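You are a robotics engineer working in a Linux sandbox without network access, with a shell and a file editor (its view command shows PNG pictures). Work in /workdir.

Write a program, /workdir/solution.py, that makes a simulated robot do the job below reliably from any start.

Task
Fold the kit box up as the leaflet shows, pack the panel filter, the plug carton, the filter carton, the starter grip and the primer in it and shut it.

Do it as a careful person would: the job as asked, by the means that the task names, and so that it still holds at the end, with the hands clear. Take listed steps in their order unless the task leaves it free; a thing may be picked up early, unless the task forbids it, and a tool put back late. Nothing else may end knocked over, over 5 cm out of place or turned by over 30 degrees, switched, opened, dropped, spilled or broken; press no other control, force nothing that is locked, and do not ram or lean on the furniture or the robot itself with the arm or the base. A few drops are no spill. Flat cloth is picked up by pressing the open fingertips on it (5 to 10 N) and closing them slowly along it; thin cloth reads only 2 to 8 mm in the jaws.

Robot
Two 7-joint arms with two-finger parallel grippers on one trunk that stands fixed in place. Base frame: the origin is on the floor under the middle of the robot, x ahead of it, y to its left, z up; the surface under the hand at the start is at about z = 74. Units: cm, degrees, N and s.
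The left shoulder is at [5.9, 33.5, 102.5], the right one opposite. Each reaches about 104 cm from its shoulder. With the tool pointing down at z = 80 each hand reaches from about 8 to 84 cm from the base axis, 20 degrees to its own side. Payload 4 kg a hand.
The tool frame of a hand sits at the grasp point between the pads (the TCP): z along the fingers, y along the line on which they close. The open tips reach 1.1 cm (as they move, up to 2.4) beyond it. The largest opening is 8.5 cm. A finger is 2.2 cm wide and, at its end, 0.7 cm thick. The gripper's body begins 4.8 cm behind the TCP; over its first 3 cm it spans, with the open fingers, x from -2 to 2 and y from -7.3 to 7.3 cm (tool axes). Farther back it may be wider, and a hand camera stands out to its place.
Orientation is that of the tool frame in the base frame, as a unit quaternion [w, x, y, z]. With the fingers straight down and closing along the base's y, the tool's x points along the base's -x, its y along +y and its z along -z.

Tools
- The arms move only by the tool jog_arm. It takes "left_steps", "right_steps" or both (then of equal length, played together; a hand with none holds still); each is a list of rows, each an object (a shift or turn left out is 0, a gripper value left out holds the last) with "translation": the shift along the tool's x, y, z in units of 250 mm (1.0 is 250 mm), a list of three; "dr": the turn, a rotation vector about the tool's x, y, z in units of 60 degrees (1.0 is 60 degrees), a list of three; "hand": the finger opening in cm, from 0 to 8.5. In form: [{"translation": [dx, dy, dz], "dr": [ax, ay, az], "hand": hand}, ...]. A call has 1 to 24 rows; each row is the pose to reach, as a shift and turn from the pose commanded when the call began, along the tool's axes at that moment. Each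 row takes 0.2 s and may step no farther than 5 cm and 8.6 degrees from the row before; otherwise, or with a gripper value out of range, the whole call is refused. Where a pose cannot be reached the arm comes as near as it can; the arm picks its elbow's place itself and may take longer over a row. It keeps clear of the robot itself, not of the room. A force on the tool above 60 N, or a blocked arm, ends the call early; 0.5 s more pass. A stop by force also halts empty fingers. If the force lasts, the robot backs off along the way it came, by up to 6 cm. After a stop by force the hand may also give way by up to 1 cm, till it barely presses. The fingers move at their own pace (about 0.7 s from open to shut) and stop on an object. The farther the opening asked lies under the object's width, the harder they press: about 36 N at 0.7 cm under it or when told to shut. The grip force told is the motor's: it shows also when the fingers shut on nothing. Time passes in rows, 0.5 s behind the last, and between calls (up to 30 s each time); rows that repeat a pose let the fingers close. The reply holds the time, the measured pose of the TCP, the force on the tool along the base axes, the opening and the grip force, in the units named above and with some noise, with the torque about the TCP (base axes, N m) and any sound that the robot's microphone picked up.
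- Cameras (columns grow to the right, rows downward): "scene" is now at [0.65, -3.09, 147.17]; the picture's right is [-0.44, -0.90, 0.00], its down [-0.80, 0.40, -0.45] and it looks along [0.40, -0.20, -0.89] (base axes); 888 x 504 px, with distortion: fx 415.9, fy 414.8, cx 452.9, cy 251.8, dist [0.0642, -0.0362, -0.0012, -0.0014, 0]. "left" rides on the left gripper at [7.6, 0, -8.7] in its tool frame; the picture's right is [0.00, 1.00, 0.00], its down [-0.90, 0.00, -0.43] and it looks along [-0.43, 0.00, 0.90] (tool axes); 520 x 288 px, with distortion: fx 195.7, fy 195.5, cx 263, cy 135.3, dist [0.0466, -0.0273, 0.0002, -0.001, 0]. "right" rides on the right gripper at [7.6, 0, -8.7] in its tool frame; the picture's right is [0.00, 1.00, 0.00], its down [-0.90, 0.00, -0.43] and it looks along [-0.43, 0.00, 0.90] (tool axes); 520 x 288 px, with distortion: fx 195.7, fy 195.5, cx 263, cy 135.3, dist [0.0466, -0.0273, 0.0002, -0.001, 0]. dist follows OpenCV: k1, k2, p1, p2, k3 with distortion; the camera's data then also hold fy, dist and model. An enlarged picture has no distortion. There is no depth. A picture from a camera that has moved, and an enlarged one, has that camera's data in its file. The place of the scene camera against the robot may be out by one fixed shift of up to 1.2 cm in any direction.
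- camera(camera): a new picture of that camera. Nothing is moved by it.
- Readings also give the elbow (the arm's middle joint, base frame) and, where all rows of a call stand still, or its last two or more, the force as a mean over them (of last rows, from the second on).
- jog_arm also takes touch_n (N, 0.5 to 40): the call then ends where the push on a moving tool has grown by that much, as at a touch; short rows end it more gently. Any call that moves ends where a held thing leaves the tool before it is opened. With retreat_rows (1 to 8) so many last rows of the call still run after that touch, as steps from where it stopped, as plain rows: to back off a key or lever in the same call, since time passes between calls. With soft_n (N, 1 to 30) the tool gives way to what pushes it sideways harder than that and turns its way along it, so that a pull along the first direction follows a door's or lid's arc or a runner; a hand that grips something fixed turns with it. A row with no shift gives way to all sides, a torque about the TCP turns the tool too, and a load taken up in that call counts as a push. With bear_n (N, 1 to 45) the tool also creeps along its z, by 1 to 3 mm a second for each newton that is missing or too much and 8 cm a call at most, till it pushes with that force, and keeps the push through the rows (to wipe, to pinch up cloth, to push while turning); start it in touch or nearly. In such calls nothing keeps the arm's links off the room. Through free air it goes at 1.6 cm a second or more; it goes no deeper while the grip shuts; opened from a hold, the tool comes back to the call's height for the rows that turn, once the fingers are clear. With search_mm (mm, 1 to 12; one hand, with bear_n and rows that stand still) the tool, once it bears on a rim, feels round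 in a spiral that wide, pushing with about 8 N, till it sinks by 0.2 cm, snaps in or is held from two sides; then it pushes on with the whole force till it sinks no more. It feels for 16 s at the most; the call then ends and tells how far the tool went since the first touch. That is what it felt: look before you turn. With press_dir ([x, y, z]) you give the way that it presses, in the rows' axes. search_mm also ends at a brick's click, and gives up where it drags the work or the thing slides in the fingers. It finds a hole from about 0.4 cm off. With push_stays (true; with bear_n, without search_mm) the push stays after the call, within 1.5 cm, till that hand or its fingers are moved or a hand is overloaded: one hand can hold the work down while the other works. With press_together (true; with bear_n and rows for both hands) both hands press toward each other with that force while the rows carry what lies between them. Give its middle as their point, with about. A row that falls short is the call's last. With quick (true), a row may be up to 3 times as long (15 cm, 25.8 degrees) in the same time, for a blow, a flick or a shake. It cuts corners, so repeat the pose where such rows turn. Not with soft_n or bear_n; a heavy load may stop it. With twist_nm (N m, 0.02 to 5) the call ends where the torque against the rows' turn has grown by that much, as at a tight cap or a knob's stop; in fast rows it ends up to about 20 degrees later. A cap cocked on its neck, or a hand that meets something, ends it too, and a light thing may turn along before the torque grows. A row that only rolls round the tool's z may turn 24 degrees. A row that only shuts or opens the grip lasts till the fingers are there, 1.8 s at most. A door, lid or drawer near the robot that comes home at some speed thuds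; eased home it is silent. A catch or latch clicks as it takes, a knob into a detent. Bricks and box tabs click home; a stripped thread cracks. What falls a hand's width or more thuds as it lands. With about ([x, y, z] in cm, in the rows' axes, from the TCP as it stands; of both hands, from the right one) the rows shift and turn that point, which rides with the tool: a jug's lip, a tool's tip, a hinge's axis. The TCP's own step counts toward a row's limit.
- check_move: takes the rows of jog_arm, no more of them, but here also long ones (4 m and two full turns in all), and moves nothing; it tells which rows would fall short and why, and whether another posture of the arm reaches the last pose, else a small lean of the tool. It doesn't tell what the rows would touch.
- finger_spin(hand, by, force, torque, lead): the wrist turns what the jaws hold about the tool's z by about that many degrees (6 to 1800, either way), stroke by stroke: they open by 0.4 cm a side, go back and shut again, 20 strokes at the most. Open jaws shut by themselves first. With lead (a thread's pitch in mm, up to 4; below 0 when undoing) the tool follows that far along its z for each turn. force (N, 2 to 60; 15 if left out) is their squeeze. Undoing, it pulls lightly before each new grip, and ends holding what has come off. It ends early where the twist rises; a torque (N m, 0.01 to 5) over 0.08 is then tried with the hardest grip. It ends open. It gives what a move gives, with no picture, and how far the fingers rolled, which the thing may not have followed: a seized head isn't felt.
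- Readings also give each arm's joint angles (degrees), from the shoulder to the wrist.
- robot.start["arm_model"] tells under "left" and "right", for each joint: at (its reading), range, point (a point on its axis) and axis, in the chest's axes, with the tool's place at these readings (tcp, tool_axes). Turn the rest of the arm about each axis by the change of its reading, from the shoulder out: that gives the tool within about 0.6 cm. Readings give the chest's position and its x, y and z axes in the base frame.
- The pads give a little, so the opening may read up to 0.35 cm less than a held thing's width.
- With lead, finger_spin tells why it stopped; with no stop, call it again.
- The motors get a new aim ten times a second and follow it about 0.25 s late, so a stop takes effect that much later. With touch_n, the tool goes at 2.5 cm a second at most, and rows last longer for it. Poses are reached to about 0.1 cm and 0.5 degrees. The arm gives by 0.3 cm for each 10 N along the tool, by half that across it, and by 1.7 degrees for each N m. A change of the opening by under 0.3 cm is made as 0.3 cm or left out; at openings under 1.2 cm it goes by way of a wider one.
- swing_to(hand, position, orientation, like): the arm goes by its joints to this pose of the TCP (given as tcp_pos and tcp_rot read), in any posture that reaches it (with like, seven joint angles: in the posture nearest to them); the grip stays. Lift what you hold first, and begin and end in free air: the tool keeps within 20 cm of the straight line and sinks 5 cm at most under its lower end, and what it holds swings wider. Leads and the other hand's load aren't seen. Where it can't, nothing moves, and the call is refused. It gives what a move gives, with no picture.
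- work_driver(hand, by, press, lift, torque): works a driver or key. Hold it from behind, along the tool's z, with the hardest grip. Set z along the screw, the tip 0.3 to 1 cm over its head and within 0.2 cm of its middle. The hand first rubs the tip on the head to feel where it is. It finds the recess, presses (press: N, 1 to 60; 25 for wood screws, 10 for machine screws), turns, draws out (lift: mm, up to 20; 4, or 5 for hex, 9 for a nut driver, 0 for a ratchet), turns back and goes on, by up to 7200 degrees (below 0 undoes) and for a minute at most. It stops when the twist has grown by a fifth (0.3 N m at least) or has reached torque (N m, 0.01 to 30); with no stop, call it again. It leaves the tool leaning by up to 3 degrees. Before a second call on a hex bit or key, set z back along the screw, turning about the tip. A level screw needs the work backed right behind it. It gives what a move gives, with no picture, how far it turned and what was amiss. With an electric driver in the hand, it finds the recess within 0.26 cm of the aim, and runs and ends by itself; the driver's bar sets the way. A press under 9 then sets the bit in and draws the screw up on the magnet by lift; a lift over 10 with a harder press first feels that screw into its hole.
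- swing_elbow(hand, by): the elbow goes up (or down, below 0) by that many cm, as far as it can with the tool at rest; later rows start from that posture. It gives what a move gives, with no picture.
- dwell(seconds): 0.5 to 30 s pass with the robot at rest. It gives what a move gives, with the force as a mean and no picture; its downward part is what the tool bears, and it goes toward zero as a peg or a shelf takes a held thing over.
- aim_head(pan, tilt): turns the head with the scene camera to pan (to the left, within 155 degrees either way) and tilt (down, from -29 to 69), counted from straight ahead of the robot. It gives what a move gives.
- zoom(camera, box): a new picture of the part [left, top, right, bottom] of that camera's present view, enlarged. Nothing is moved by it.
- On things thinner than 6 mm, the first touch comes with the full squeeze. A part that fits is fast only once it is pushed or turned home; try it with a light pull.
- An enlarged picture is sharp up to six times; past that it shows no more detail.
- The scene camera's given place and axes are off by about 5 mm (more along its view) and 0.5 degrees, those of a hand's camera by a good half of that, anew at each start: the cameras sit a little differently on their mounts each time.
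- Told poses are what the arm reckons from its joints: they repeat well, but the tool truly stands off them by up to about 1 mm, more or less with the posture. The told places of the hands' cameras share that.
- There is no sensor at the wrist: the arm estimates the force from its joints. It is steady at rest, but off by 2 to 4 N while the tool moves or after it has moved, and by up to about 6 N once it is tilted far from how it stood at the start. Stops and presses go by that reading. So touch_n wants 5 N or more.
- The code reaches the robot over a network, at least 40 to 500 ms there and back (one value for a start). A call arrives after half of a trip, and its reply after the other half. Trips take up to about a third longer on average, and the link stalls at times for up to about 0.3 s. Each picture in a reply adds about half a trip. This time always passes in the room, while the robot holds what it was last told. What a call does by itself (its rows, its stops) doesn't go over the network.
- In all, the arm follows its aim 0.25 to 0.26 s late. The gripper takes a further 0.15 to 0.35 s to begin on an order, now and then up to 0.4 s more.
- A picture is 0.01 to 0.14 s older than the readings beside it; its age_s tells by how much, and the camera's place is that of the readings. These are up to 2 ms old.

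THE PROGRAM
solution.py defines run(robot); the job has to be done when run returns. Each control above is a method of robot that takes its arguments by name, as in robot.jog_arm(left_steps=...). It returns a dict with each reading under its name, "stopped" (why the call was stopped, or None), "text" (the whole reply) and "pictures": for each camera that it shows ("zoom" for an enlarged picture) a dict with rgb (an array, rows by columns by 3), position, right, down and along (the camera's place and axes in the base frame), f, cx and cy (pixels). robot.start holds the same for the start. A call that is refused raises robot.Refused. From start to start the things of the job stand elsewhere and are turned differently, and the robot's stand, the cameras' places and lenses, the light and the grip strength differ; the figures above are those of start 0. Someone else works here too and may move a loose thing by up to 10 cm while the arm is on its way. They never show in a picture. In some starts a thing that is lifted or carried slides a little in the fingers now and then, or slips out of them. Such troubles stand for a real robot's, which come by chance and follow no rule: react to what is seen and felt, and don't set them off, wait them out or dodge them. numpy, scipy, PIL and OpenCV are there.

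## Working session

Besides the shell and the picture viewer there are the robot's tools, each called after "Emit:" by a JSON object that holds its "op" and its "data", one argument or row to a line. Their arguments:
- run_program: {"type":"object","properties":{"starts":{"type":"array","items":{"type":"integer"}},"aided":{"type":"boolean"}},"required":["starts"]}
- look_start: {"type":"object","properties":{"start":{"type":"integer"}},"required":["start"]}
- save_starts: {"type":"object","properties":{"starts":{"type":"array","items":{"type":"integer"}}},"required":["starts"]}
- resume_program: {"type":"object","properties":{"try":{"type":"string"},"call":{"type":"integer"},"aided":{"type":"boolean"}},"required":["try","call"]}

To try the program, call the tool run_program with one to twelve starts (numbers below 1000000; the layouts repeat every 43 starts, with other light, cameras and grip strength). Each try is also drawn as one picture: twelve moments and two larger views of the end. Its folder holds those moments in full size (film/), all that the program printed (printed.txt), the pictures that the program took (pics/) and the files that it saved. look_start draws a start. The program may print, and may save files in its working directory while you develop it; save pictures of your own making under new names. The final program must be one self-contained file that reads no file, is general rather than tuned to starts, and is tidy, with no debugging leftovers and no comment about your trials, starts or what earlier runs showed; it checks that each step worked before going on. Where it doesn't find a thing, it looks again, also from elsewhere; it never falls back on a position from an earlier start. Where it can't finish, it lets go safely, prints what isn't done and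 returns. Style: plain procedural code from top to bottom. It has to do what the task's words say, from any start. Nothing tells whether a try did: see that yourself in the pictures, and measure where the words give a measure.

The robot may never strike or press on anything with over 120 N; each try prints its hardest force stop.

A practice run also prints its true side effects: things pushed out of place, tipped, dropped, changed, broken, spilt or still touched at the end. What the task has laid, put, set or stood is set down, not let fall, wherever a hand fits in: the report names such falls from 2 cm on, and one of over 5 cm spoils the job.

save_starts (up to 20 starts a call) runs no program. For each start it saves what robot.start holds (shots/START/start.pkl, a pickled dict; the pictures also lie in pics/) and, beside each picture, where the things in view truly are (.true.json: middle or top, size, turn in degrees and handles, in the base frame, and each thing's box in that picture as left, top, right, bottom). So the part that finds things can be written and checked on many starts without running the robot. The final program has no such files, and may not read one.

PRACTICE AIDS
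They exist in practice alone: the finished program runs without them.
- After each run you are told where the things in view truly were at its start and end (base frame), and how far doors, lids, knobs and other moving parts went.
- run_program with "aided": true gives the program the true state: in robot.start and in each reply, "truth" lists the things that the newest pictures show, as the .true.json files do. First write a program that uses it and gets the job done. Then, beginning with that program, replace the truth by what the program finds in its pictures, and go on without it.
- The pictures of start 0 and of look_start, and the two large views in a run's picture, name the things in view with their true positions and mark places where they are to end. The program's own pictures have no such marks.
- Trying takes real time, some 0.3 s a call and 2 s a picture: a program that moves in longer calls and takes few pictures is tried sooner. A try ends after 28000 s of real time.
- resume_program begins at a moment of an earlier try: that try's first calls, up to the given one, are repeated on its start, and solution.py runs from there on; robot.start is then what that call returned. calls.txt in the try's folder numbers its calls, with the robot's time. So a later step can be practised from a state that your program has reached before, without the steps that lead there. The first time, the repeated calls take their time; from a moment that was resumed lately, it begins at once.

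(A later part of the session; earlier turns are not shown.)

```bash
cd /workdir; cat dev/f6_job.py
```

```text
# ---------------------------------------------------------------- making room for the work

def survey():
    """Find the blank, the parts, the leaflet and the table's edge, and true the cameras up on the blank."""
    move_both({hand: [(pose, 8.5) for pose in flight(hand, beside_table(hand), 24)] for hand in SIDE}, step=4.5)
    note(known['robot'].aim_head(pan=0, tilt=55))
    overview = look('scene')
    known['scene size'] = overview['light'].shape[::-1]
    known['box'] = search_box(overview, {}, np.arange(-180, 180, 4))
    known['leaflet'] = find_leaflet(overview)
    pictures = [look_closer(box_points(4))]
    x, y = np.clip(known['box'][:2], [44, -3], [53, 12])
    for side in (5, 185):
        move_both({hand: flight(hand, frame([x, y - 13 * SIDE[hand], TABLE + 23], headed(hand, side)), 23)
                   for hand in SIDE}, step=4.5, hold=2)
        pictures += [look(hand) for hand in SIDE]
    calibrate(pictures, known['box'])
    overview = prepared(overview, 'scene')
    known['leaflet'], known['edge'] = find_leaflet(overview), find_table_edge(overview)
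    look_for_parts(PARTS)


def choose_place(stage):
    """The place for the box that suits a stage of the work best, and the parts that are in the way to it."""
    here = known['box']
    grid = np.zeros((400, 400), np.uint8)
    frames = panel_frames(here, known['folds'])
    shapes = [carry(np.linalg.inv(on_table(here)) @ frames[name], at_height(panel[3], 0))[:, :2] for name, panel in PANELS.items()]
    shapes += [np.array([(s * x0, y0), (s * x1, y0), (s * x1, y1), (s * x0, y1)]) for x0, x1, y0, y1 in stage['spots'] for s in (-1, 1)]
    for shape in shapes:
        cv2.fillPoly(grid, [np.round(shape * 4 + 200).astype(np.int32)], 1)
    room = cv2.distanceTransform(1 - grid, cv2.DIST_L2, 5) / 4
    loose = [name for name in known['parts'] if name not in known['packed']]
    points = [part_points(name)[::3] for name in loose]
    owners = np.repeat(loose, [len(p) for p in points])
    points = np.vstack(points + [np.zeros((0, 3))])
    leaflet = cKDTree(known['leaflet'])
    balls = np.array([(s * x, y, z, r) for x, y, z, r in stage['balls'] for s in (-1, 1)])

    def in_the_way(place):
        near = np.zeros(len(points), bool)
        for t in (0.25, 0.5, 0.75, 1):
            cells = np.clip(np.round(carry(np.linalg.inv(on_table(between(here, place, t))), points)[:, :2] * 4 + 200), 0, 399)
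            near |= room[cells[:, 1].astype(int), cells[:, 0].astype(int)] < (0.6 if t == 1 else 0.3)
        return sorted(set(owners[near]))

    def drawbacks(place):
        pose = on_table(place)
        too_far = max(pick_one(np.linalg.norm(carry(pose, [s * x, y, z]) - shoulder(hand)) for hand, s in SIDE.items())
                      for (x, y, z), pick_one in stage['wrists']) - 72
        y, from_edge, from_robot = stage['front']
        too_near = max(known['edge'] + from_edge - carry(pose, [(-9.7, y, 0), (9.7, y, 0)])[:, 0].min(),
                       from_robot - carry(pose, [0, y, 0])[0])
        on_leaflet = (balls[:, 3] - leaflet.query(carry(pose, balls[:, :3]))[0]).max()
        return (5 * max(0, too_far) + 5 * max(0, too_near) + 3 * max(0, on_leaflet)
                + 0.6 * max(0, abs(place[2] + 90) - 10) + 0.5 * max(0, abs(place[1] - 5) - 9)
                + 0.1 * np.linalg.norm((place - here) * [1, 1, 0.3]) + 1.5 * (place is not here))

    places = [here] + [np.array([x, y, yaw]) for x in np.arange(40, 57.0) for y in range(-8, 19, 2) for yaw in range(-105, -74, 5)]
    ranked = sorted(((drawbacks(place), place) for place in places), key=lambda pair: pair[0])[:400]
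    place = min(ranked, key=lambda pair: pair[0] + 4 * len(in_the_way(pair[1])))[1]
    taken = np.argwhere(grid[::4, ::4])[:, ::-1] - 50.0
    return place, in_the_way(place), np.vstack([carry(on_table(between(here, place, t)), at_height(taken, 0))[:, :2] for t in (0, 0.5, 1)])


def slide_box(goal):
    """Slide the box along the table: by its front wall once that stands, else with two fingertips pressed on it."""
    hand = 'left' if known['leaflet'][:, 1].mean() < 0 else 'right'
    axes = lean(camera=(SIDE[hand], 0, 0))
    pinch = known['folds'].get('front wall') == 90
    x, y, z, width = (0, -6.85, 2.6, 3) if pinch else (12.1 * SIDE[hand], 0, 0.7, 8.5)

    def at(up, place=None):
        return tip([x, y, z + up], axes, width, place)

    travel(hand, at(7), width)
    locate_box()
    move(hand, [at(7), at(3)])
    lower(hand, at(0))
    start, known['box'] = known['box'], goal
    if pinch:
        grip(hand, 0.7, hold=2)
        move(hand, [at(0, between(start, goal, t)) for t in (0.25, 0.5, 0.75, 1)], step=1, turn=3, hold=1)
        grip(hand, width)
    else:
        beyond = 1 + 0.6 / np.linalg.norm((goal - start) * [1, 1, 0.2])
        move(hand, [at(-1.2, between(start, goal, t)) for t in np.linspace(0, beyond, 7)], step=1, turn=3, hold=1)
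    move(hand, [at(0.5)], step=0.5)
    park(hand)
    locate_box()


def make_room(stage):
    """Bring the box to where the arms can do this stage, after setting aside the parts that are in the way."""
    for _ in range(6):
        look_for_parts([name for name in PARTS if name not in known['packed']])
        locate_box()
        place, in_the_way, taken = choose_place(STAGES[stage])
        if in_the_way:
            set_aside(in_the_way[0], taken)
        elif place is known['box']:
            return
        else:
            slide_box(place)
            if np.linalg.norm((known['box'] - place) * [1, 1, 0.3]) < 1:
                return
    raise RuntimeError('the box does not get to a place with room to work')


# ---------------------------------------------------------------- folding

def hold(hand, y, against=(0, 0)):
    """Pin the card to the table with closed fingers, leaning aside and braced against a push from one side."""
    s = SIDE[hand]
    axes = lean(-32 * s, 0, (s, 0, 0))
    point = np.array([2.5 * s, y, 0.88])
    travel(hand, tip(point + [0, 0, 9], axes), 0)
    locate_box()
    move(hand, [tip(point + [0, 0, z], axes) for z in (9, 0.6)], hold=2)
    idle, push = force(hand), np.zeros(3)
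    for share in (0.5, 1, 1):
        point += (push - share * np.array([-4 * against[0], -4 * against[1], 24])) / 14
        move(hand, [tip(point, axes)], step=0.6, hold=2)
        push = force(hand) - idle
    known['holding'][hand] = y
    if push[2] < 15:
        raise RuntimeError('the %s hand does not bear on the card' % hand)


def bend(hand, name, along, length, top, push):
    """Fold a panel up to the angle top with the back of a finger, from where it stands, and let it spring back."""
    _, point, direction, _ = PANELS[name]
    outward = np.array([-direction[1], direction[0], 0.0])
    origin = np.array([*point, 0.0]) + along * np.abs([*direction, 0])
    axes = lean(camera=(0, 1, 0) if outward[0] else (SIDE[hand], 0, 0))
    now = known['folds'].get(name, 0)

    def at(out, up):
        return tip(origin + outward * (out + 0.65) + [0, 0, up], axes)

    out, up = length * cos(now) + (0.55 if now < 8 else 1.0), max(0.8 * length * sin(now), 0) - 0.15
    travel(hand, at(out, 7), 0)
    move(hand, [at(out, up + 3.2)])
    lower(hand, at(out, up + 1.1))
    move(hand, [at(out, up + 1.1)], hold=1)
    origin -= np.clip(fingertip(hand) - (origin + outward * (out + 0.65) + [0, 0, up + 1.1]), -0.3, 0.3)
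    move(hand, [at(out, up)], step=0.6, hold=2)
    idle = force(hand) @ outward
    rising = [at(length * cos(a) - (push if a <= 40 else 1.0), length * sin(a) - np.interp(a, [40, 80], [0.15, 0.4]))
              for a in [*range(0, min(top, 61), 10), *([70, top] if top < 95 else [])] if a >= now - 5]
    if now < 8:
        move(hand, rising[:5], step=0.4, hold=2)
        if force(hand) @ outward - idle < 2:
            move(hand, [at(length + 1, 4), at(length + 1, 7)])
            return
        rising = rising[5:]
    radius = 0.78 * length
    over = [at(radius * cos(a) + 0.15 * sin(a), 0.15 + radius * sin(a) - 0.15 * cos(a))
            for a in ([*range(90, top, 15), top] if top >= 95 else [])]
    move(hand, rising + [at(0.1 * length, 0.8 * length)] * bool(over) + over, step=0.5, hold=2)
    away = 1.5 if over else 2.8
    move(hand, over[::-1] + [at(1.5, 0.85 * length), at(away, 0.85 * length), at(away, 7)], step=1.2)
    known['folds'][name] = 0.6 * (min(top, 160) - 13)


def fold_up(hand, name, along, length, top, least):
    """Fold a panel over until it stays at the least angle by itself."""
    locate_box()
    for attempt in range(4):
        if known['folds'].get(name, 0) < least:
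            bend(hand, name, along, length, top, 1.0 + 0.15 * attempt + 0.2 * (length < 4.5))
            if name.endswith('side') and known['folds'].get(name, 0) > 60:
                known['folds'].update({f'{hand} {end} ear': -28 for end in ('front', 'back')})
            from_above = look(hand)
            park(hand)
            fold_angle([locate_box(), from_above], name, 0, 110)
    if known['folds'][name] < least:
        raise RuntimeError('the %s does not stay up' % name)


def fold_sides():
    if not any(known['folds'].values()):
        make_room('walls')
    for hand in ('right', 'left'):
        if known['folds'].get(hand + ' side', 0) < 72:
            hold(OTHER[hand], 0, against=(SIDE[hand], 0))
            fold_up(hand, hand + ' side', 0, 4.9, 168, 72)
            park(OTHER[hand])


def sweep_ear(hand, end):
    """Push an ear round the side's end, then open the fingers astride the side and sweep the ear flat against it."""
    s, e = SIDE[hand], 1 if end == 'back' else -1

    def at(out, beyond, tilt, z=1.0, width=0.0):
        return tip([s * (9.65 + out), e * (6.82 + beyond), z], rot([0, 1, 0], s * tilt) @ lean(), width), width

    def behind_ear(angle):
        gap = 1.25 * abs(cos(angle)) + 1.1 * abs(sin(angle)) + 0.15
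        return at(0.2 - 3.9 * sin(angle) + gap * cos(angle), 3.9 * cos(angle) + gap * sin(angle),
                  np.interp(angle, [30, 90], [22, 0]))

    travel(hand, at(3.6, 0.3, 22, 8)[0], 0)
    move(hand, [at(3.6, 0.3, 22)])
    move(hand, [behind_ear(angle) for angle in range(-30, 61, 15)], step=1)
    move(hand, [at(-0.3, 3.3, 0, width=3)], step=0.7, hold=3)
    move(hand, [at(-0.3, -3.2, 0, width=3)], step=1, hold=1)
    move(hand, [at(-0.3, 3.3, 0, width=3), at(-0.3, 3.6, 0, 8, 3)], step=1.5)
    known['folds'][f'{hand} {end} ear'] = 82


def fold_ears():
    for hand in ('left', 'right'):
        hold(OTHER[hand], 0)
        for attempt in range(4):
            picture = locate_box()
            for end in ('front', 'back'):
                fold_angle([picture], f'{hand} {end} ear', -45, 110)
            undone = [end for end in ('front', 'back') if known['folds'][f'{hand} {end} ear'] < 68]
            if not undone:
                break
            if attempt == 3:
                raise RuntimeError('the %s ears do not stay in' % hand)
            for end in undone:
                sweep_ear(hand, end)
            park(hand)
        park(OTHER[hand])


def lift_front_wall(hand):
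    """Pinch the standing inner wall and raise the front wall by it, so that a finger will get under it."""
    def at(angle, width):
        fold = np.array([-7.17 - 4.92 * cos(angle) - 0.64 * cos(angle + 3), 0.15 + 4.92 * sin(angle) + 0.64 * sin(angle + 3)])
        y, z = fold + 2.2 * np.array([sin(angle / 2), cos(angle / 2)])
        return tip([0, y, z], lean(0, -angle / 2, (SIDE[hand], 0, 0))), width

    start = at(0, 0)[0]
    travel(hand, raised(start, 6), 4.5)
    move(hand, [start])
    grip(hand, 0)
    move(hand, [at(angle, 0) for angle in range(5, 56, 10)], step=0.6, hold=1)
    move(hand, [at(angle, 0) for angle in range(45, 24, -10)], step=0.8)
    grip(hand, 4.5, hold=0)
    move(hand, [known['aims'][hand] @ frame([0, 0, -6])])
    known['folds']['front wall'] = 25


def roll_front_wall(hand):
    """Stand the front wall up with one finger and roll the inner wall over the ears with the other."""
    def at(y, z, tilt, width=8.5):
        axes = lean(0, tilt, (SIDE[hand], 0, 0))
        return tip(np.array([0, y, z]) + axes[:, 1] * np.sign(axes[1, 1]) * width / 2, axes, width), width

    travel(hand, at(-14, 7, 30)[0], 8.5, hold=2)
    move(hand, [at(-13.5, 1, 30)], hold=1)
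    move(hand, [at(-11.6, 1, 30), at(-10.9, 2, 32), at(-10.1, 2.9, 34), at(-9.1, 3.8, 36), at(-7.1, 4.5, 38)], step=0.5, hold=1)
    move(hand, [at(-7.1, 4.5, 38, width) for width in np.linspace(8.5, 3.5, 13)], hold=3)
    move(hand, [at(-7.4, 3.9, 30, 3.5), at(-7.4, 3, 18, 3.5)], step=0.4, turn=4, hold=1)
    move(hand, [at(-7.4, 2.6, 4, 3.5)], step=0.4, turn=4, hold=1)
    move(hand, [at(-7.35, 2.3, 0, width) for width in (3.1, 2.7, 2.3, 1.9)], step=0.4, hold=3)
    move(hand, [at(-7.35, 2.2, 0, width) for width in (1.5, 0.9)], step=0.4, hold=4)


def press_tabs_home(hand):
    """Press on the top of the rolled wall, harder by steps, until both tabs have clicked."""
    s = SIDE[hand]
    axes = lean(-32 * s, 0, (s, 0, 0))
    move(hand, [tip(point, axes) for point in ([2.5 * s, 3, 3], [3 * s, 2, 9], [6 * s, -6.9, 8.5], [6 * s, -6.9, 6.8])], hold=2)
    idle = force(hand)
    for y, z in ((-6.8, 5.6), (-6.6, 4.9), (-6.5, 4.5), (-6.5, 4.2), (-6.4, 3.9), (-6.4, 3.7), (-6.4, 3.5)):
        move(hand, [tip([6 * s, y, z], axes)], step=0.3, hold=3)
        if known['clicks'] >= 2 or np.linalg.norm(force(hand) - idle) > 47:
            break
    move(hand, [tip([6 * s, -6.7, 6.8], axes)], step=0.6)


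def fold_front_wall():
    locate_box()
    hand = 'left' if carry(on_table(known['box']), [0, -26, 0])[1] > 0 else 'right'
    hold(OTHER[hand], 3, against=(0, -1))
    if fold_angle([locate_box()], 'front wall', 0, 80) < 14:
        known['folds']['front wall'] = 0
        fold_up(hand, 'inner wall', 0, 4.72, 162, 62)
        lift_front_wall(hand)
        park(hand)
        if fold_angle([locate_box()], 'front wall', 0, 80) < 14:
            raise RuntimeError('the front wall does not stay off the table')
    known['clicks'] = 0
    roll_front_wall(hand)
    press_tabs_home(OTHER[hand])
    grip(hand, 3.5)
    park(*SIDE)
    if known['clicks'] < 2:
        known['folds'].update({'front wall': 45, 'wall top': 20, 'inner wall': 75})
        raise RuntimeError('the tabs have not clicked home')
    known['folds'].update({'front wall': 90, 'wall top': 80, 'inner wall': 100, 'left side': 89, 'right side': 89,
                           'left front ear': 90, 'right front ear': 90})


def on_tray(x, angle, out, up):
    """A point that lies out from the back wall's crease and up from the floor of the tray tipped by this angle."""
    return np.array([x, 7.15 - out * cos(angle) + up * sin(angle), 0.15 + out * sin(angle) + up * cos(angle)])


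def tip_tray(hand):
    """Fold the back wall: with the lid pinned down, crank the tray up over that crease and let it spring back."""
    def at(angle, out):
        return tip(on_tray(2 * SIDE[hand], angle, out, 1.6) - [0, 0.65, 0], lean(camera=(SIDE[hand], 0, 0)))

    now = known['folds'].get('back wall', 0)
    travel(hand, raised(at(now, 16.5), 6), 0)
    move(hand, [raised(at(now, 16.5), 2)])
    lower(hand, at(now, 16.5))
    move(hand, [at(angle, 13.85) for angle in np.linspace(now, 91, 16)], step=0.8, hold=2)
    move(hand, [at(angle, 14) for angle in range(85, 39, -9)] + [at(38, 17)], step=1.2)
    known['folds'].update({'back wall': 36, 'tipped': True})


def lower_tray(hand):
    """Press the tipped tray down flat, which raises the lid."""
    def at(angle):
        return tip(on_tray(3 * SIDE[hand], angle, 14, 5.1), lean())

    start = known['folds']['back wall'] + 6
    travel(hand, raised(at(start), 4), 0)
    move(hand, [at(angle) for angle in np.linspace(start, 0, 9)], step=1, hold=2)
    move(hand, [raised(at(0), 5)])
    known['folds']['tipped'] = False
    park(hand)


def flap_hand():
    """The hand that reaches the far end of the lid more easily."""
    far_end = carry(on_table(known['box']), [0, 30, 0])
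    return min(SIDE, key=lambda hand: np.linalg.norm(far_end - shoulder(hand)))


def fold_back_wall():
    if not known['folds'].get('tipped'):
        make_room('lid')
    holder = flap_hand()
    hold(holder, 20, against=(0, -1))
    for _ in range(3):
        tip_tray(OTHER[holder])
        park(OTHER[holder])
        if fold_angle([locate_box()], 'back wall', 0, 70) >= 28:
            return
    raise RuntimeError('the back wall does not stay folded')


def fold_wings_and_flap():
    last = flap_hand()
    for hand, name, along, top, least in ((OTHER[last], OTHER[last] + ' wing', 20, 175, 86),
                                          (last, last + ' wing', 20, 175, 86), (last, 'flap', 1.5 * SIDE[last], 86, 32)):
        if known['folds'].get(name, 0) < least:
            if OTHER[hand] not in known['holding']:
                hold(OTHER[hand], 20, against=(SIDE[hand], 0))
            if hand in known['holding']:
                park(hand)
            fold_up(hand, name, along, 4.13, top, least)
    park(OTHER[last])


def set_tray_down():
    locate_box()
    lower_tray(OTHER[flap_hand()])
    if fold_angle([locate_box()], 'back wall', 0, 70) < 20:
        raise RuntimeError('the tray does not stay down')
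    make_room('shutting')


# ---------------------------------------------------------------- shutting

def on_lid(wall, lid, out):
    """(Y, Z) on the lid's outer face, this far out from its crease, at these angles of the back wall and the lid."""
    return (np.array([7.15, 0.15]) + 4.9 * np.array([cos(wall), sin(wall)])
            + out * np.array([cos(wall + lid), sin(wall + lid)]) + 0.15 * np.array([sin(wall + lid), -cos(wall + lid)]))


def on_flap(lid, flap):
    """(Y, Z) on the flap's outer face, a little beyond its middle, with the back wall upright."""
    slope = 90 + lid + flap
    crease_line = on_lid(90, lid, 13.26) - 0.15 * np.array([sin(90 + lid), -cos(90 + lid)])
    return crease_line + 2.3 * np.array([cos(slope), sin(slope)]) + 0.15 * np.array([sin(slope), -cos(slope)])


def measure_lid(hand):
    """Look from the side how the back wall, the lid and the flap stand. Tells whether the lid is shut."""
    s = SIDE[hand]
    travel(hand, tip([17 * s, 2, 16], lean(-20 * s, 0, (s, 0, 0))), hold=1)
    pictures = [look(hand)]
    park(hand)
    pictures.append(look_closer(box_points(14)))
    fit_folds(pictures, 'lid', [{'back wall': wall, 'lid': lid} for wall in range(20, 91, 5) for lid in range(0, 91, 6)])
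    locate_box()
    lid = fold_angle(pictures, 'lid', 0, 92)
    if known['folds']['back wall'] + lid >= 176:
        return True
    fold_angle(pictures, 'flap', 0, 100)
    return False


def shut_lid():
    """One hand swings the lid over while the other steadies the tray; then they tuck the flap in and press the lid home."""
    pusher = flap_hand()
    tucker, s = OTHER[pusher], SIDE[pusher]
    park(*SIDE)
    locate_box()

    def steadying(z):
        return tip([-6.5 * s, -7, z], lean(45 * s, 24, (-s, 0, 0)))

    def pushing(point, x=0.0):
        return tip([x * s, point[0] + 1.1, point[1]], lean(-25 * s))

    def swinging(angle):
        if angle <= 90:
            return pushing(on_lid(angle, 0, 13.26) - [0, 2])
        return pushing(on_lid(90, angle - 90, np.interp(angle, [115, 145], [11, 8.5])) + [0, 0.25])

    def tucking(lid, flap, dy=0.0, dz=0.0):
        y, z = on_flap(lid, flap)
        return tip([-4 * s, y - 1.1 + dy, z + 0.15 + dz], lean(15 * s))

    def bracing(y, z):
        return tip([0, y, z], lean(), 7), 7

    travel(tucker, steadying(10), 0)
    locate_box()
    move(tucker, [steadying(10), steadying(6.8)], hold=1)
    move(tucker, [steadying(4.9)], step=0.5, hold=2)
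    lid_points = carry(np.linalg.inv(on_table(known['box'])), box_points())
    back, top = lid_points[:, 1].max() + 2, lid_points[:, 2].max()
    first = known['folds']['back wall'] + known['folds'].get('lid', 0) - 6
    travel(pusher, pushing([min(back, 20), top + 2], 18), 0)
    move(pusher, [pushing([back, top + 2], 6), pushing([back, on_lid(first, 0, 13.26)[1] - 1.5]), swinging(first)])
    move(pusher, [swinging(angle) for angle in [*np.arange(first, 90, 6), 90, *range(95, 141, 5), 146]], step=1.2, hold=2)
    known['folds'].update({'back wall': 90, 'lid': 56, 'left back ear': 90, 'right back ear': 90})
    move(tucker, [steadying(6.5)], step=0.5)
    move(tucker, [steadying(6.5) @ frame([0, 0, -9])])
    move(pusher, [swinging(150)], step=1, hold=2)
    known['folds']['lid'] = 58
    locate_box()
    travel(tucker, tip([-14 * s, -9, 16], lean(15 * s)), height=15)
    move(tucker, [tucking(60, 46, dz=3)])
    move(tucker, [tucking(60, 46), tucking(62, 52)], step=0.6, hold=1)
    move(pusher, [raised(known['aims'][pusher], 5), bracing(9.5, 14), bracing(9.5, 2.5)])
    move(pusher, [bracing(8.4, 2.5)], step=0.5, hold=1)
    for lid, flap in ((63, 75), (64, 90), (66, 102), (66, 115), (70, 114), (74, 112), (78, 110)):
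        move(tucker, [tucking(lid, flap)], step=0.4, hold=2)
    move(tucker, [tucking(78, 110, dz=-1.1)], step=0.4, hold=2)
    move(pusher, [bracing(9.5, 2.5), bracing(9.5, 9), (pushing([4.9, 11], 3), 0), pushing(on_lid(90, 78, 7.5) + [0, 2.25], 3)])
    move(pusher, [pushing(on_lid(90, 79, 7.5) + [0, 0.15], 3)], step=0.4, hold=1)
    move(tucker, [tucking(78, 110, dz=0.1), tucking(78, 110, -2.2, 0.2)], step=0.4, hold=1)
    move(pusher, [pushing(on_lid(90, 90, 7.5) - [0, 0.15], 3)], step=0.4, hold=3)
    move(pusher, [raised(known['aims'][pusher], 2.5)], step=0.4)
    known['folds'].update({'lid': 90, 'flap': 90, 'left wing': 90, 'right wing': 90})
    park(*SIDE)
    if not measure_lid(tucker):
        raise RuntimeError('the lid does not stay shut')


# ---------------------------------------------------------------- the job

def let_go():
    """Set down what is carried, ease off whatever is pressed or pinched, and take both hands clear."""
    known['aims'] = {hand: measured(hand) for hand in SIDE}
    if known['carried']:
        hand, name, held = known['carried']
        known['carried'] = None
        if squeeze(hand) > 1.5:
            put(hand, name, held, free_place(name, np.append(measured(hand)[:2, 3], 0), np.zeros((0, 2))))
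    for hand in SIDE:
        if 0.15 < opening(hand) < 3 and squeeze(hand) > 10:
            grip(hand, opening(hand) + 1.5)
    for hand in sorted(SIDE, key=lambda hand: hand in known['holding']):
        park(hand, where=beside_table)


STEPS = [('find the blank and the parts', survey), ('fold the sides up', fold_sides), ('fold the ears in', fold_ears),
         ('roll the front wall in', fold_front_wall), ('fold the back wall', fold_back_wall),
         ('fold the wings and the flap', fold_wings_and_flap), ('set the tray down', set_tray_down),
         *((f'pack the {name}', partial(pack, name)) for name in SLOTS), ('shut the lid', shut_lid)]


def begin(robot):
    known.update(robot=robot, reading=robot.start, clicks=0, mounts={camera: np.zeros(6) for camera in ('scene', *SIDE)},
                 greys={}, views={}, folds={}, parts={}, packed=[], holding={}, carried=None,
                 leaflet=np.array([[200.0, 0, TABLE]]))
    known['aims'] = {hand: measured(hand) for hand in SIDE}


def work_through(steps):
    for number, (what, step) in enumerate(steps):
        for _ in range(4):
            try:
                step()
                break
            except (RuntimeError, known['robot'].Refused) as trouble:
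                print(f'Trouble on the way to {what}: {trouble}.')
                try:
                    let_go()
                except (RuntimeError, known['robot'].Refused) as trouble:
                    print(f'Trouble letting go: {trouble}.')
        else:
            print('Not done: ' + '; '.join(what for what, _ in steps[number:]) + '.')
            return
    print('The kit box is folded, packed and shut.')


def run(robot):
    begin(robot)
    work_through(STEPS)
```

```bash
cd /workdir; cat dev/dbg.py; cat mk; cat lg; cat tmp/lay.txt; ./lg 046_start3 | tail -42
```

```text
# ================= development harness (not part of the final program)
import pickle, copy, time, base64, sys
RESUME = None
STOP = None
TRIES = 4
DBG = {'n': 0, 'snaps': {}, 'truth': {}, 'fresh': {}, 'k': 0, 'log': open('log.txt', 'w')}
def dlog(*a): print(DBG['n'], *a, file=DBG['log'], flush=True)
def r1(v, d=1): return np.round(np.asarray(v, float), d).tolist()
def short(n): return ''.join(w[0] for w in n.split())
def snap(): return copy.deepcopy({k: v for k, v in known.items() if k not in ('robot', 'reading')})
class Proxy:
    def __init__(s, robot): s.r = robot; s.start = robot.start; s.Refused = robot.Refused
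    def __getattr__(s, k):
        def f(**kw):
            DBG['snaps'][DBG['n']] = pickle.dumps({a: b for a, b in snap().items() if a != 'leaflet'}); DBG['n'] += 1
            r = getattr(s.r, k)(**kw)
            if r.get('pictures'):
                DBG['fresh'] = {t['name']: t for t in r.get('truth') or []}; DBG['truth'].update(DBG['fresh'])
            ex = [l for l in r['text'].split('\n') if l.startswith(('stopped', 'heard')) or 'out of reach' in l]
            if ex: dlog('  TXT', ' / '.join(ex)[:260])
            if k == 'jog_arm' and 'box' in known:
                known['reading'] = r; st = [f.name for f in __import__('traceback').extract_stack()]
                who = [x for x in st if x not in ('f', 'move', 'move_both', 'w', '<module>')][-2:]
                dlog('   .', '/'.join(who), *[f"{h[0]}{r1(fingertip(h))} F{r1(force(h), 0)} w{r[h + '_grip_width']}/{r[h + '_finger_force']:.0f}" for h in SIDE if h + '_steps' in kw or h in known['holding']])
            return r
        return f
def tfolds(): return {n[8:].replace('left lid wing', 'left wing').replace('right lid wing', 'right wing').replace('lid flap', 'flap'): t['now'] for n, t in DBG['fresh'].items() if 'now' in t}
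def keep(tag, picture, **more):
    DBG['k'] += 1; name = f"v{DBG['n']:03d}_{DBG['k']}_{tag}"
    raw = {k: v for k, v in picture.items() if k not in ('rgb', 'warmth', 'green', 'light', 'card', 'hidden')}
    pickle.dump(dict(picture=raw, png=cv2.imencode('.png', picture['rgb'])[1], known={a: b for a, b in snap().items() if a != 'leaflet'},
                     reading={k: v for k, v in known['reading'].items() if k.startswith(('left_', 'right_'))}, truth=DBG['fresh'], **more), open(name + '.pkl', 'wb'))
def wrap(name, after):
    g = globals()[name]
    def w(*a, **k):
        r = g(*a, **k); after(r, *a, **k); return r
    globals()[name] = w
def _loc(pic):
    b = DBG['fresh'].get('kit box'); o = f"LOC {r1(known['box'])}"
    if b:
        c = carry(panel_frames(known['box'], known['folds'])['floor'], [0, 0, .15])
        o += f" err{r1(c - b['centre'])} yaw{known['box'][2] - b['yaw']:.1f} | " + ' '.join(f"{short(n)}={a:.0f}" for n, a in tfolds().items() if abs(a) > 1.5)
    dlog(o)
wrap('locate_box', _loc)
wrap('fit_box', lambda r, p, place, folds: (keep('fit', p, place=place), dlog(f'   fit {r[1]:.2f}') if r[1] < 0.8 else 0))
DBG['each'] = []
wrap('fold_scores', lambda r, p, n, angles: (DBG['each'].append(f"{p['camera']}:{list(angles[r.argmax()].values())}"), keep('ang', p, name=n, angles=angles)))
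wrap('fit_folds', lambda r, ps, n, c: (dlog(f"ANG {n} {r} true {tfolds().get(n)}", *DBG['each']), DBG['each'].clear()))
def _part(r, p, n, z=0):
    t = DBG['fresh'].get(n)
    if DBG.get('lastpic') != DBG['n']: DBG['lastpic'] = DBG['n']; keep('parts', p)
    if r is None:
        if t and p['camera'] == 'scene': dlog('PART', n, 'missed in scene')
        elif t and np.linalg.norm(np.array(t['centre'][:2]) - measured(p['camera'])[:2, 3]) < 6: dlog('PART', n, 'missed under hand')
    elif t:
        e = np.linalg.norm(r[:2] - t['centre'][:2]); a = 0 if n == 'primer' else (r[2] - t['yaw'] + 90) % 180 - 90
        if e > 0.25 or abs(a) > 2.5: dlog(f"PART {n} {p['camera']} err {e:.2f} {a:.1f} tilt {t['tilt']}")
wrap('find_part', _part)
wrap('choose_place', lambda r, st: dlog('PLACE', r1(known['box']), '->', r1(r[0]), [str(x) for x in r[1]], 'edge', known['edge']))
wrap('plan_grasp', lambda r, n, l=False: dlog('GRASP', n, r and (r[0], r1(r[1][:3, 3]), round(heading(r[0], r[1][:3, :3])), r1(r[1][:3, 2], 2), r[2], r[3])))
wrap('in_hand', lambda r, h, n, held: dlog('HELD', n, r, *(lambda t: [r1(carry(np.linalg.inv(measured(h)), t['centre']) - carry(held, [0, 0, PARTS[n][2] / 2])), t['tilt']] if t else [])(DBG['fresh'].get(n))))
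wrap('well_packed', lambda r, n: dlog('PACKED', n, r, r1(in_box(known['parts'][n]))))
wrap('calibrate', lambda r, p, pl: dlog('CAL', {c: r1(v, 2) for c, v in known['mounts'].items()}))
_print = print
def print(*a, **k):
    if 'file' not in k: _print(DBG['n'], *a); dlog('PRINT', *a)
    else: _print(*a, **k)
def run(robot):
    p = Proxy(robot); begin(p); first = 0
    def step_of(i, what, step):
        def s():
            DBG['tries'] = DBG.get('tries', {}); DBG['tries'][i] = DBG['tries'].get(i, 0) + 1
            if DBG['tries'][i] > TRIES: raise SystemExit
            dlog('=== STEP', i, what, f"t={known['reading'].get('t', 0):.0f}"); known['step'] = i; step()
        return what, s
    try:
        if RESUME:
            if 'left_tcp_pos' not in robot.start: known['reading'] = robot.dwell(seconds=0.5); DBG['n'] += 1
            known.update(RESUME['known']); DBG['n'] += RESUME['n']; first = RESUME['step']
        if 'custom' in globals(): custom()
        else: work_through([step_of(i, *s) for i, s in enumerate(STEPS)][first:STOP])
    except SystemExit: print('stopped by harness')
    finally:
        DBG['snaps'][DBG['n']] = pickle.dumps({a: b for a, b in snap().items() if a != 'leaflet'})
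        pickle.dump({'snaps': DBG['snaps'], 'leaflet': known['leaflet']}, open('states.pkl', 'wb')); print(f"end t={known['reading'].get('t', 0):.0f}")
#!/usr/bin/env python3
# ./mk final | ./mk [from=RUN_START:CALL:STEP] [stop=N] [tries=N] [with=dev/x.py]
import sys,pickle,glob,base64,py_compile
o=dict(a.split('=') if '=' in a else (a,1) for a in sys.argv[1:])
s=''.join(open(f).read() for f in sorted(glob.glob('/workdir/dev/f[0-9]_*.py')))
if 'final' not in o:
    d=open('/workdir/dev/dbg.py').read()
    if 'from' in o:
        r,n,k=o['from'].split(':'); st=pickle.load(open(glob.glob(f'/workdir/runs/{r}/**/states.pkl',recursive=True)[0],'rb'))
        kn=pickle.loads(st['snaps'][int(n)]); kn['leaflet']=st['leaflet']
        d=d.replace('RESUME = None',f"RESUME={{'n':{n},'step':{k},'known':pickle.loads(base64.b64decode({base64.b64encode(pickle.dumps(kn))!r}))}}")
    if 'stop' in o: d=d.replace('STOP = None',f"STOP = {o['stop']}")
    if 'tries' in o: d=d.replace('TRIES = 4',f"TRIES = {o['tries']}")
    s+=d+(open(o['with']).read() if 'with' in o else '')
open('/workdir/solution.py','w').write(s); py_compile.compile('/workdir/solution.py',doraise=True)
#!/bin/bash
# ./lg RUN [all]: show a run's log
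f=$(ls -d /workdir/runs/$1*|head -1)/log.txt
if [ "$2" = all ]; then cut -c1-230 $f | sed 's/\.0\b//g'; elif [ -n "$2" ]; then awk -v a=$2 -v b=${3:-9999} '$1>=a && $1<=b' $f | cut -c1-230 | sed 's/\.0\b//g'; else grep -v '   \. ' $f | cut -c1-230| sed 's/\.0\b//g'; fi
0 c[55.  -4.2] +4 reach [61 66 60 65] front x 37/37  pane[-20, 18] plug[-19, -22] filt[22, 4] star[34, -21] prim[-25, 3]
1 c[46.1  0.9] +8 reach [50 55 55 59] front x 27/28  pane[-21, 9] plug[-24, 32] filt[24, 5] star[23, -14] prim[-24, 2]
2 c[54.  11.9] +6 reach [55 60 66 71] front x 35/36  pane[-30, -2] plug[-29, -17] filt[25, 6] star[22, -12] prim[-21, 14]
3 c[53.9  1.5] -32 reach [67 70 52 57] front x 34/39  pane[-21, -20] plug[-11, -28] filt[25, -4] star[21, 21] prim[-21, 7]
4 c[42.8 16.9] -13 reach [48 51 55 60] front x 23/25  pane[-21, 0] plug[-19, -11] filt[38, -2] star[32, 12] prim[-10, 32]
5 c[47.2  8.2] +9 reach [48 53 59 64] front x 28/30  pane[-22, 7] plug[-23, -2] filt[26, -4] star[36, -10] prim[-28, -10]
6 c[52.3  0.2] -4 reach [59 64 57 62] front x 34/35  pane[-22, -6] plug[-37, -14] filt[32, 10] star[22, -4] prim[-28, 0]
7 c[47.8 11.4] -23 reach [56 59 53 59] front x 28/31  pane[-23, 6] plug[-9, -26] filt[29, 13] star[29, -1] prim[-19, -4]
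8 c[51.6  1.3] -8 reach [59 63 56 61] front x 33/34  pane[-13, -20] plug[-27, -14] filt[21, -10] star[23, 2] prim[-33, 15]
9 c[49.   0.2] +32 reach [47 52 63 66] front x 29/34  pane[-28, 13] plug[-27, -1] filt[30, -6] star[12, -27] prim[-23, 8]
10 c[48.   0.8] -16 reach [58 62 50 55] front x 28/31  pane[-29, -9] plug[-19, -20] filt[21, -8] star[30, 2] prim[-22, 20]
11 c[57.2 14.4] +12 reach [57 61 72 77] front x 38/40  pane[-39, -6] plug[-31, -16] filt[20, -18] star[24, -6] prim[-19, -11]
12 c[45.2  2.3] +7 reach [49 54 54 59] front x 26/28  pane[-21, -4] plug[-21, 7] filt[25, -16] star[24, 21] prim[-26, -13]
13 c[56.  -5.2] +24 reach [57 63 66 69] front x 36/40  pane[-31, -10] plug[-21, -13] filt[24, -23] star[1, -26] prim[-26, 4]
14 c[52.1  1. ] -13 reach [61 65 55 60] front x 33/35  pane[-22, -14] plug[-30, -3] filt[22, -13] star[31, 7] prim[-22, -21]
15 c[50.6  5.1] +7 reach [53 58 60 65] front x 32/33  pane[-28, 11] plug[-20, -5] filt[24, -14] star[40, -8] prim[-28, 24]
16 c[43.1 -1. ] -1 reach [50 55 49 54] front x 25/25  pane[-21, -16] plug[-35, 0] filt[25, -10] star[21, 1] prim[-20, 20]
17 c[53.1 10.1] -19 reach [61 64 58 63] front x 33/36  pane[23, -8] plug[-21, 13] filt[34, 13] star[22, 3] prim[-22, -3]
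18 c[55.4  5. ] -16 reach [63 67 59 64] front x 36/38  pane[-24, 13] plug[-26, -14] filt[23, -8] star[25, 11] prim[-19, 0]
19 c[56.7 12.8] +2 reach [59 63 68 73] front x 39/39  pane[-20, -23] plug[3, -26] filt[38, -25] star[23, -2] prim[-24, 6]
298 PACKED plug carton True [-3.9, 3.6, 180.1]
298 === STEP 8 pack the starter grip t=556
298 GRASP starter grip ('right', [60.6, -26.7, 77], 86, [0, 0, -1], 3.2, 5)
300 GRASP starter grip ('right', [60.7, -26.8, 77], 86, [0, 0, -1], 3.2, 5)
306 HELD starter grip True [-0.1, -0, -0.2] 0
307 LOC [44, -2, -100.2] err[0, -0, 0.1] yaw-0.2 | rw=90 rbe=84 ls=88 f=44 rs=88 bw=35 lbe=84 wt=75
314 PACKED starter grip True [4.6, 3.3, 358.7]
314 === STEP 9 pack the panel filter t=585
314 GRASP panel filter ('left', [47.9, 29.9, 76.8], 207, [0, 0, -1], 4.8, 6.6)
316 GRASP panel filter ('left', [48.1, 30.2, 76.8], 212, [0, 0, -1], 4.8, 6.6)
322 HELD panel filter True [-0.1, -0, -0] 0
323 LOC [44, -2, -100.2] err[0, -0, 0.1] yaw-0.2 | rs=88 ls=88 rbe=84 lfe=90 wt=75 lbe=84 rw=90 iw=104 fw=90
330 PACKED panel filter True [-4.7, -1.9, 90.5]
330 === STEP 10 pack the filter carton t=613
330 GRASP filter carton ('right', [37.6, -17.5, 77], 52, [0, 0, -1], 3, 4.8)
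332 GRASP filter carton ('right', [37.6, -17.6, 77], 49, [0, 0, -1], 3, 4.8)
338 HELD filter carton True [0.2, -0, -0.1] 0
339 LOC [44, -2, -100.2] err[0, -0, 0.1] yaw-0.2 | rs=88 rfe=90 rbe=84 wt=75 iw=104 fw=90 rw=90 bw=35 ls=88
345 PART filter carton right err 0.28 -0.8 tilt 0
346 PACKED filter carton True [5.3, -2.1, 89.4]
346 === STEP 11 pack the primer t=639
346 GRASP primer ('left', [71.3, 15.5, 76.9], 185, [0, 0, -1], 2.3, 4.1)
348 GRASP primer ('left', [71.2, 15.3, 76.9], 180, [0, 0, -1], 2.3, 4.1)
354 HELD primer True [0, -0, -0] 0
355 LOC [44, -2, -100.2] err[0, -0, 0.1] yaw-0.2 | lw=90 rs=88 lbe=84 f=44 rbe=84 bw=35 ls=88 wt=75
363 PACKED primer True [0.7, -1.7, 96]
363 === STEP 12 shut the lid t=667
365 LOC [44, -2, -100.2] err[0, -0, 0.1] yaw-0.2 | rs=88 ls=88 rfe=90 rbe=84 lbe=84 wt=75 rw=90 lw=90 iw=104
367 LOC [44, -2, -100.2] err[0, -0, 0.1] yaw-0.2 | wt=75 ls=88 iw=104 fw=90 lbe=84 rfe=90 bw=35 rs=88 rbe=84
377 LOC [43.9, -2.1, -100.3] err[0, 0, 0.1] yaw-0.3 | l=59 f=44 rw=90 wt=75 bw=90 lw=90 iw=104 rbe=90 fw=90
400 ANG lid 90 true 95.2 left:[85, 90] scene:[85, 90]
401 LOC [44.2, -2.2, -102] err[0, 0, 0.1] yaw-0 | rs=90 rw=90 ls=90 lw=89 rfe=90 rbe=90 lbe=90 wt=75 l=95
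401 ANG lid 88 true 95.2 left:[90] scene:[88]
401 ANG flap 72 true None left:[72] scene:[22]
401 PRINT Trouble on the way to shut the lid: the lid does not stay shut.
403 === STEP 12 shut the lid t=748
405 LOC [44.2, -2.2, -102.1] err[0, 0, 0.1] yaw-0.1 | ls=90 rs=90 lw=89 rw=90 rfe=90 lbe=90 rbe=90 wt=75 l=95
407 LOC [44.2, -2.2, -102.1] err[0, 0, 0.1] yaw-0.1 | wt=75 ls=90 iw=104 lw=89 fw=90 f=84 l=95 lbe=90 rfe=90
411   TXT stopped in row 11 (right hand): the arm was blocked; the commanded pose is now the measured one
411 PRINT Trouble on the way to shut the lid: stopped in row 11 (right hand): the arm was blocked; the commanded pose is now the measured one.
413 PRINT stopped by harness
413 PRINT end t=771
```

```bash
cd /workdir; ./lg 046_start13 36 58; ./lg 046_start3 | head -150 | grep -v "^[0-9]* LOC\|PART" 
```

```text
36    . slide_box/travel l[-12, 0.1, 7.6] F[1, -1, -1] w8.48/0
37 LOC [56.1, -5.2, -66] err[0.1, -0, 0.1] yaw-0 | 
38    . make_room/slide_box l[-12.1, 0.1, 3.6] F[-0, 1, 1] w8.48/0
39    . slide_box/lower l[-12.1, 0, 0.6] F[0, -0, 0] w8.48/0
40    . make_room/slide_box l[-12, 0.5, 0.3] F[5, 2, 9] w8.68/2
41    . make_room/slide_box l[-12.1, 0, 1.1] F[2, 0, -2] w8.48/0
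42    . slide_box/park l[-24, -5.9, 17] F[2, 0, -2] w8.48/0
43    fit 0.18
45 LOC [50.6, -1.5, -89] err[0.2, 0, 0.1] yaw-0 | 
46    . look_for_parts/park l[-49.7, -16.7, 25.1] F[2, 1, -1] w8.48/0 r[46.2, -18.3, 25] F[-1, 0, -1] w8.52/0
47 PART plug carton scene err 0.33 -0.6 tilt 0
47 PART panel filter scene err 0.38 -0.2 tilt 0
48 LOC [50.6, -1.5, -89] err[0.2, 0, 0.1] yaw-0 | 
48 PLACE [50.6, -1.5, -89] -> [47, 0, -105] [] edge 18.5
49    . slide_box/travel l[-12.1, 0.1, 7.7] F[1, 1, 0] w8.48/0
50 LOC [50.6, -1.5, -89] err[0.2, 0, 0.1] yaw-0 | 
51    . make_room/slide_box l[-12.1, 0, 3.6] F[2, -0, 0] w8.48/0
52    . slide_box/lower l[-12.1, 0, 0.6] F[2, -0, -0] w8.48/0
53    . make_room/slide_box l[-12.1, 0.4, 0.2] F[3, 3, 12] w8.72/3
54   TXT stopped in row 4 (left hand): the held thing left the tool; the commanded pose is now the measured one
54    . make_room/slide_box l[-12.1, 0, 1] F[1, 0, -1] w8.48/0
55    . slide_box/park l[-24, -6, 17] F[2, 1, -2] w8.48/0
56    fit 0.17
58 LOC [50, -1.1, -91.3] err[0.1, -0, -0] yaw-0.3 | 
0 === STEP 0 find the blank and the parts t=0
11 CAL {'scene': [0.86, -0.51, 0.71, 0, 0, 0.01], 'left': [0.1, -0.15, 0.28, -0.17, 0.04, 0.06], 'right': [0.21, -0.06, -0.1, -0.13, 0.16, -0.12]}
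13 === STEP 1 fold the sides up t=20
16 PLACE [53.9, 1.5, -121.9] -> [54, 2, -100] [] edge 28.25
22   TXT stopped in row 4 (left hand): the held thing left the tool; the commanded pose is now the measured one
27 PLACE [53.3, 2.2, -107.9] -> [53, 2, -100] [] edge 28.25
33   TXT stopped in row 4 (left hand): the held thing left the tool; the commanded pose is now the measured one
53 ANG right side 80 true 80.7 scene:[80] right:[80]
72 ANG left side 78 true 78 scene:[78] left:[78]
73 === STEP 2 fold the ears in t=125
80 ANG left front ear -19 true None scene:[-19]
80 ANG left back ear -19 true -17.8 scene:[-19]
94 ANG left front ear 81 true 81.1 scene:[81]
94 ANG left back ear 81 true 81.1 scene:[81]
102 ANG right front ear -29 true None scene:[-29]
102 ANG right back ear -29 true -29.5 scene:[-29]
116 ANG right front ear 87 true 84.5 scene:[87]
116 ANG right back ear 79 true 80.9 scene:[79]
117 === STEP 3 roll the front wall in t=211
125 ANG front wall 0 true 0 scene:[0]
137 ANG inner wall 82 true None scene:[66] left:[86]
146 ANG front wall 24 true 24.8 scene:[24]
150   TXT stopped in row 15 (left hand): the held thing left the tool; the commanded pose is now the measured one
163 PRINT Trouble on the way to roll the front wall in: the tabs have not clicked home.
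165 === STEP 3 roll the front wall in t=303
166    fit 0.18
168    fit 0.69
175 ANG front wall 32 true 34.8 scene:[32]
187   TXT stopped in row 5 (left hand): the held thing left the tool; the commanded pose is now the measured one
188   TXT heard: click, click
191 === STEP 4 fold the back wall t=354
194 PLACE [59.6, 0.7, -102.8] -> [43, -2, -100] [] edge 28.25
218 ANG back wall 36 true 35.9 scene:[36]
218 === STEP 5 fold the wings and the flap t=408
230 ANG left wing 90 true 89.7 scene:[90] left:[90]
249 ANG right wing 90 true 90.6 scene:[92] right:[88]
261 ANG flap 40 true 44.3 scene:[34] right:[40]
262 === STEP 6 set the tray down t=494
268 ANG back wall 32 true None scene:[32]
271 PLACE [43, -1.7, -101.5] -> [44, -2, -100] [] edge 28.25
281 === STEP 7 pack the plug carton t=526
281 GRASP plug carton ('left', [36.1, 26, 77.1], 82, [0, 0, -1], 2.2, 4)
284 GRASP plug carton ('left', [35.8, 26, 77.1], 81, [0, 0, -1], 2.2, 4)
290 HELD plug carton True [0.1, -0, -0] 0
298 PACKED plug carton True [-3.9, 3.6, 180.1]
298 === STEP 8 pack the starter grip t=556
298 GRASP starter grip ('right', [60.6, -26.7, 77], 86, [0, 0, -1], 3.2, 5)
300 GRASP starter grip ('right', [60.7, -26.8, 77], 86, [0, 0, -1], 3.2, 5)
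306 HELD starter grip True [-0.1, -0, -0.2] 0
314 PACKED starter grip True [4.6, 3.3, 358.7]
314 === STEP 9 pack the panel filter t=585
314 GRASP panel filter ('left', [47.9, 29.9, 76.8], 207, [0, 0, -1], 4.8, 6.6)
316 GRASP panel filter ('left', [48.1, 30.2, 76.8], 212, [0, 0, -1], 4.8, 6.6)
322 HELD panel filter True [-0.1, -0, -0] 0
330 PACKED panel filter True [-4.7, -1.9, 90.5]
330 === STEP 10 pack the filter carton t=613
330 GRASP filter carton ('right', [37.6, -17.5, 77], 52, [0, 0, -1], 3, 4.8)
332 GRASP filter carton ('right', [37.6, -17.6, 77], 49, [0, 0, -1], 3, 4.8)
338 HELD filter carton True [0.2, -0, -0.1] 0
346 PACKED filter carton True [5.3, -2.1, 89.4]
346 === STEP 11 pack the primer t=639
346 GRASP primer ('left', [71.3, 15.5, 76.9], 185, [0, 0, -1], 2.3, 4.1)
348 GRASP primer ('left', [71.2, 15.3, 76.9], 180, [0, 0, -1], 2.3, 4.1)
354 HELD primer True [0, -0, -0] 0
363 PACKED primer True [0.7, -1.7, 96]
363 === STEP 12 shut the lid t=667
400 ANG lid 90 true 95.2 left:[85, 90] scene:[85, 90]
401 ANG lid 88 true 95.2 left:[90] scene:[88]
401 ANG flap 72 true None left:[72] scene:[22]
401 PRINT Trouble on the way to shut the lid: the lid does not stay shut.
403 === STEP 12 shut the lid t=748
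411   TXT stopped in row 11 (right hand): the arm was blocked; the commanded pose is now the measured one
411 PRINT Trouble on the way to shut the lid: stopped in row 11 (right hand): the arm was blocked; the commanded pose is now the measured one.
413 PRINT stopped by harness
413 PRINT end t=771
```

```bash
cd /workdir; ls runs | tail -5; ls runs/046_start13 | head -30; ls runs/046_start13/film
```

```text
044_start3
045_start13
046_start0
046_start13
046_start3
calls.txt
film
film.png
log.txt
pics
printed.txt
solution.py
states.pkl
v013_1_parts.pkl
v015_2_parts.pkl
v016_3_fit.pkl
v018_4_parts.pkl
v031_5_parts.pkl
v034_6_parts.pkl
v035_7_fit.pkl
v037_8_fit.pkl
v043_9_fit.pkl
v045_10_fit.pkl
v047_11_parts.pkl
v048_12_fit.pkl
v050_13_fit.pkl
v056_14_fit.pkl
v058_15_fit.pkl
v060_16_parts.pkl
v061_17_fit.pkl
v063_18_fit.pkl
v069_19_fit.pkl
v071_20_fit.pkl
v073_21_parts.pkl
v074_22_fit.pkl
00_0s.png
01_22s.png
02_42s.png
03_66s.png
04_91s.png
05_112s.png
06_134s.png
07_155s.png
08_189s.png
09_221s.png
10_262s.png
11_303s.png
```

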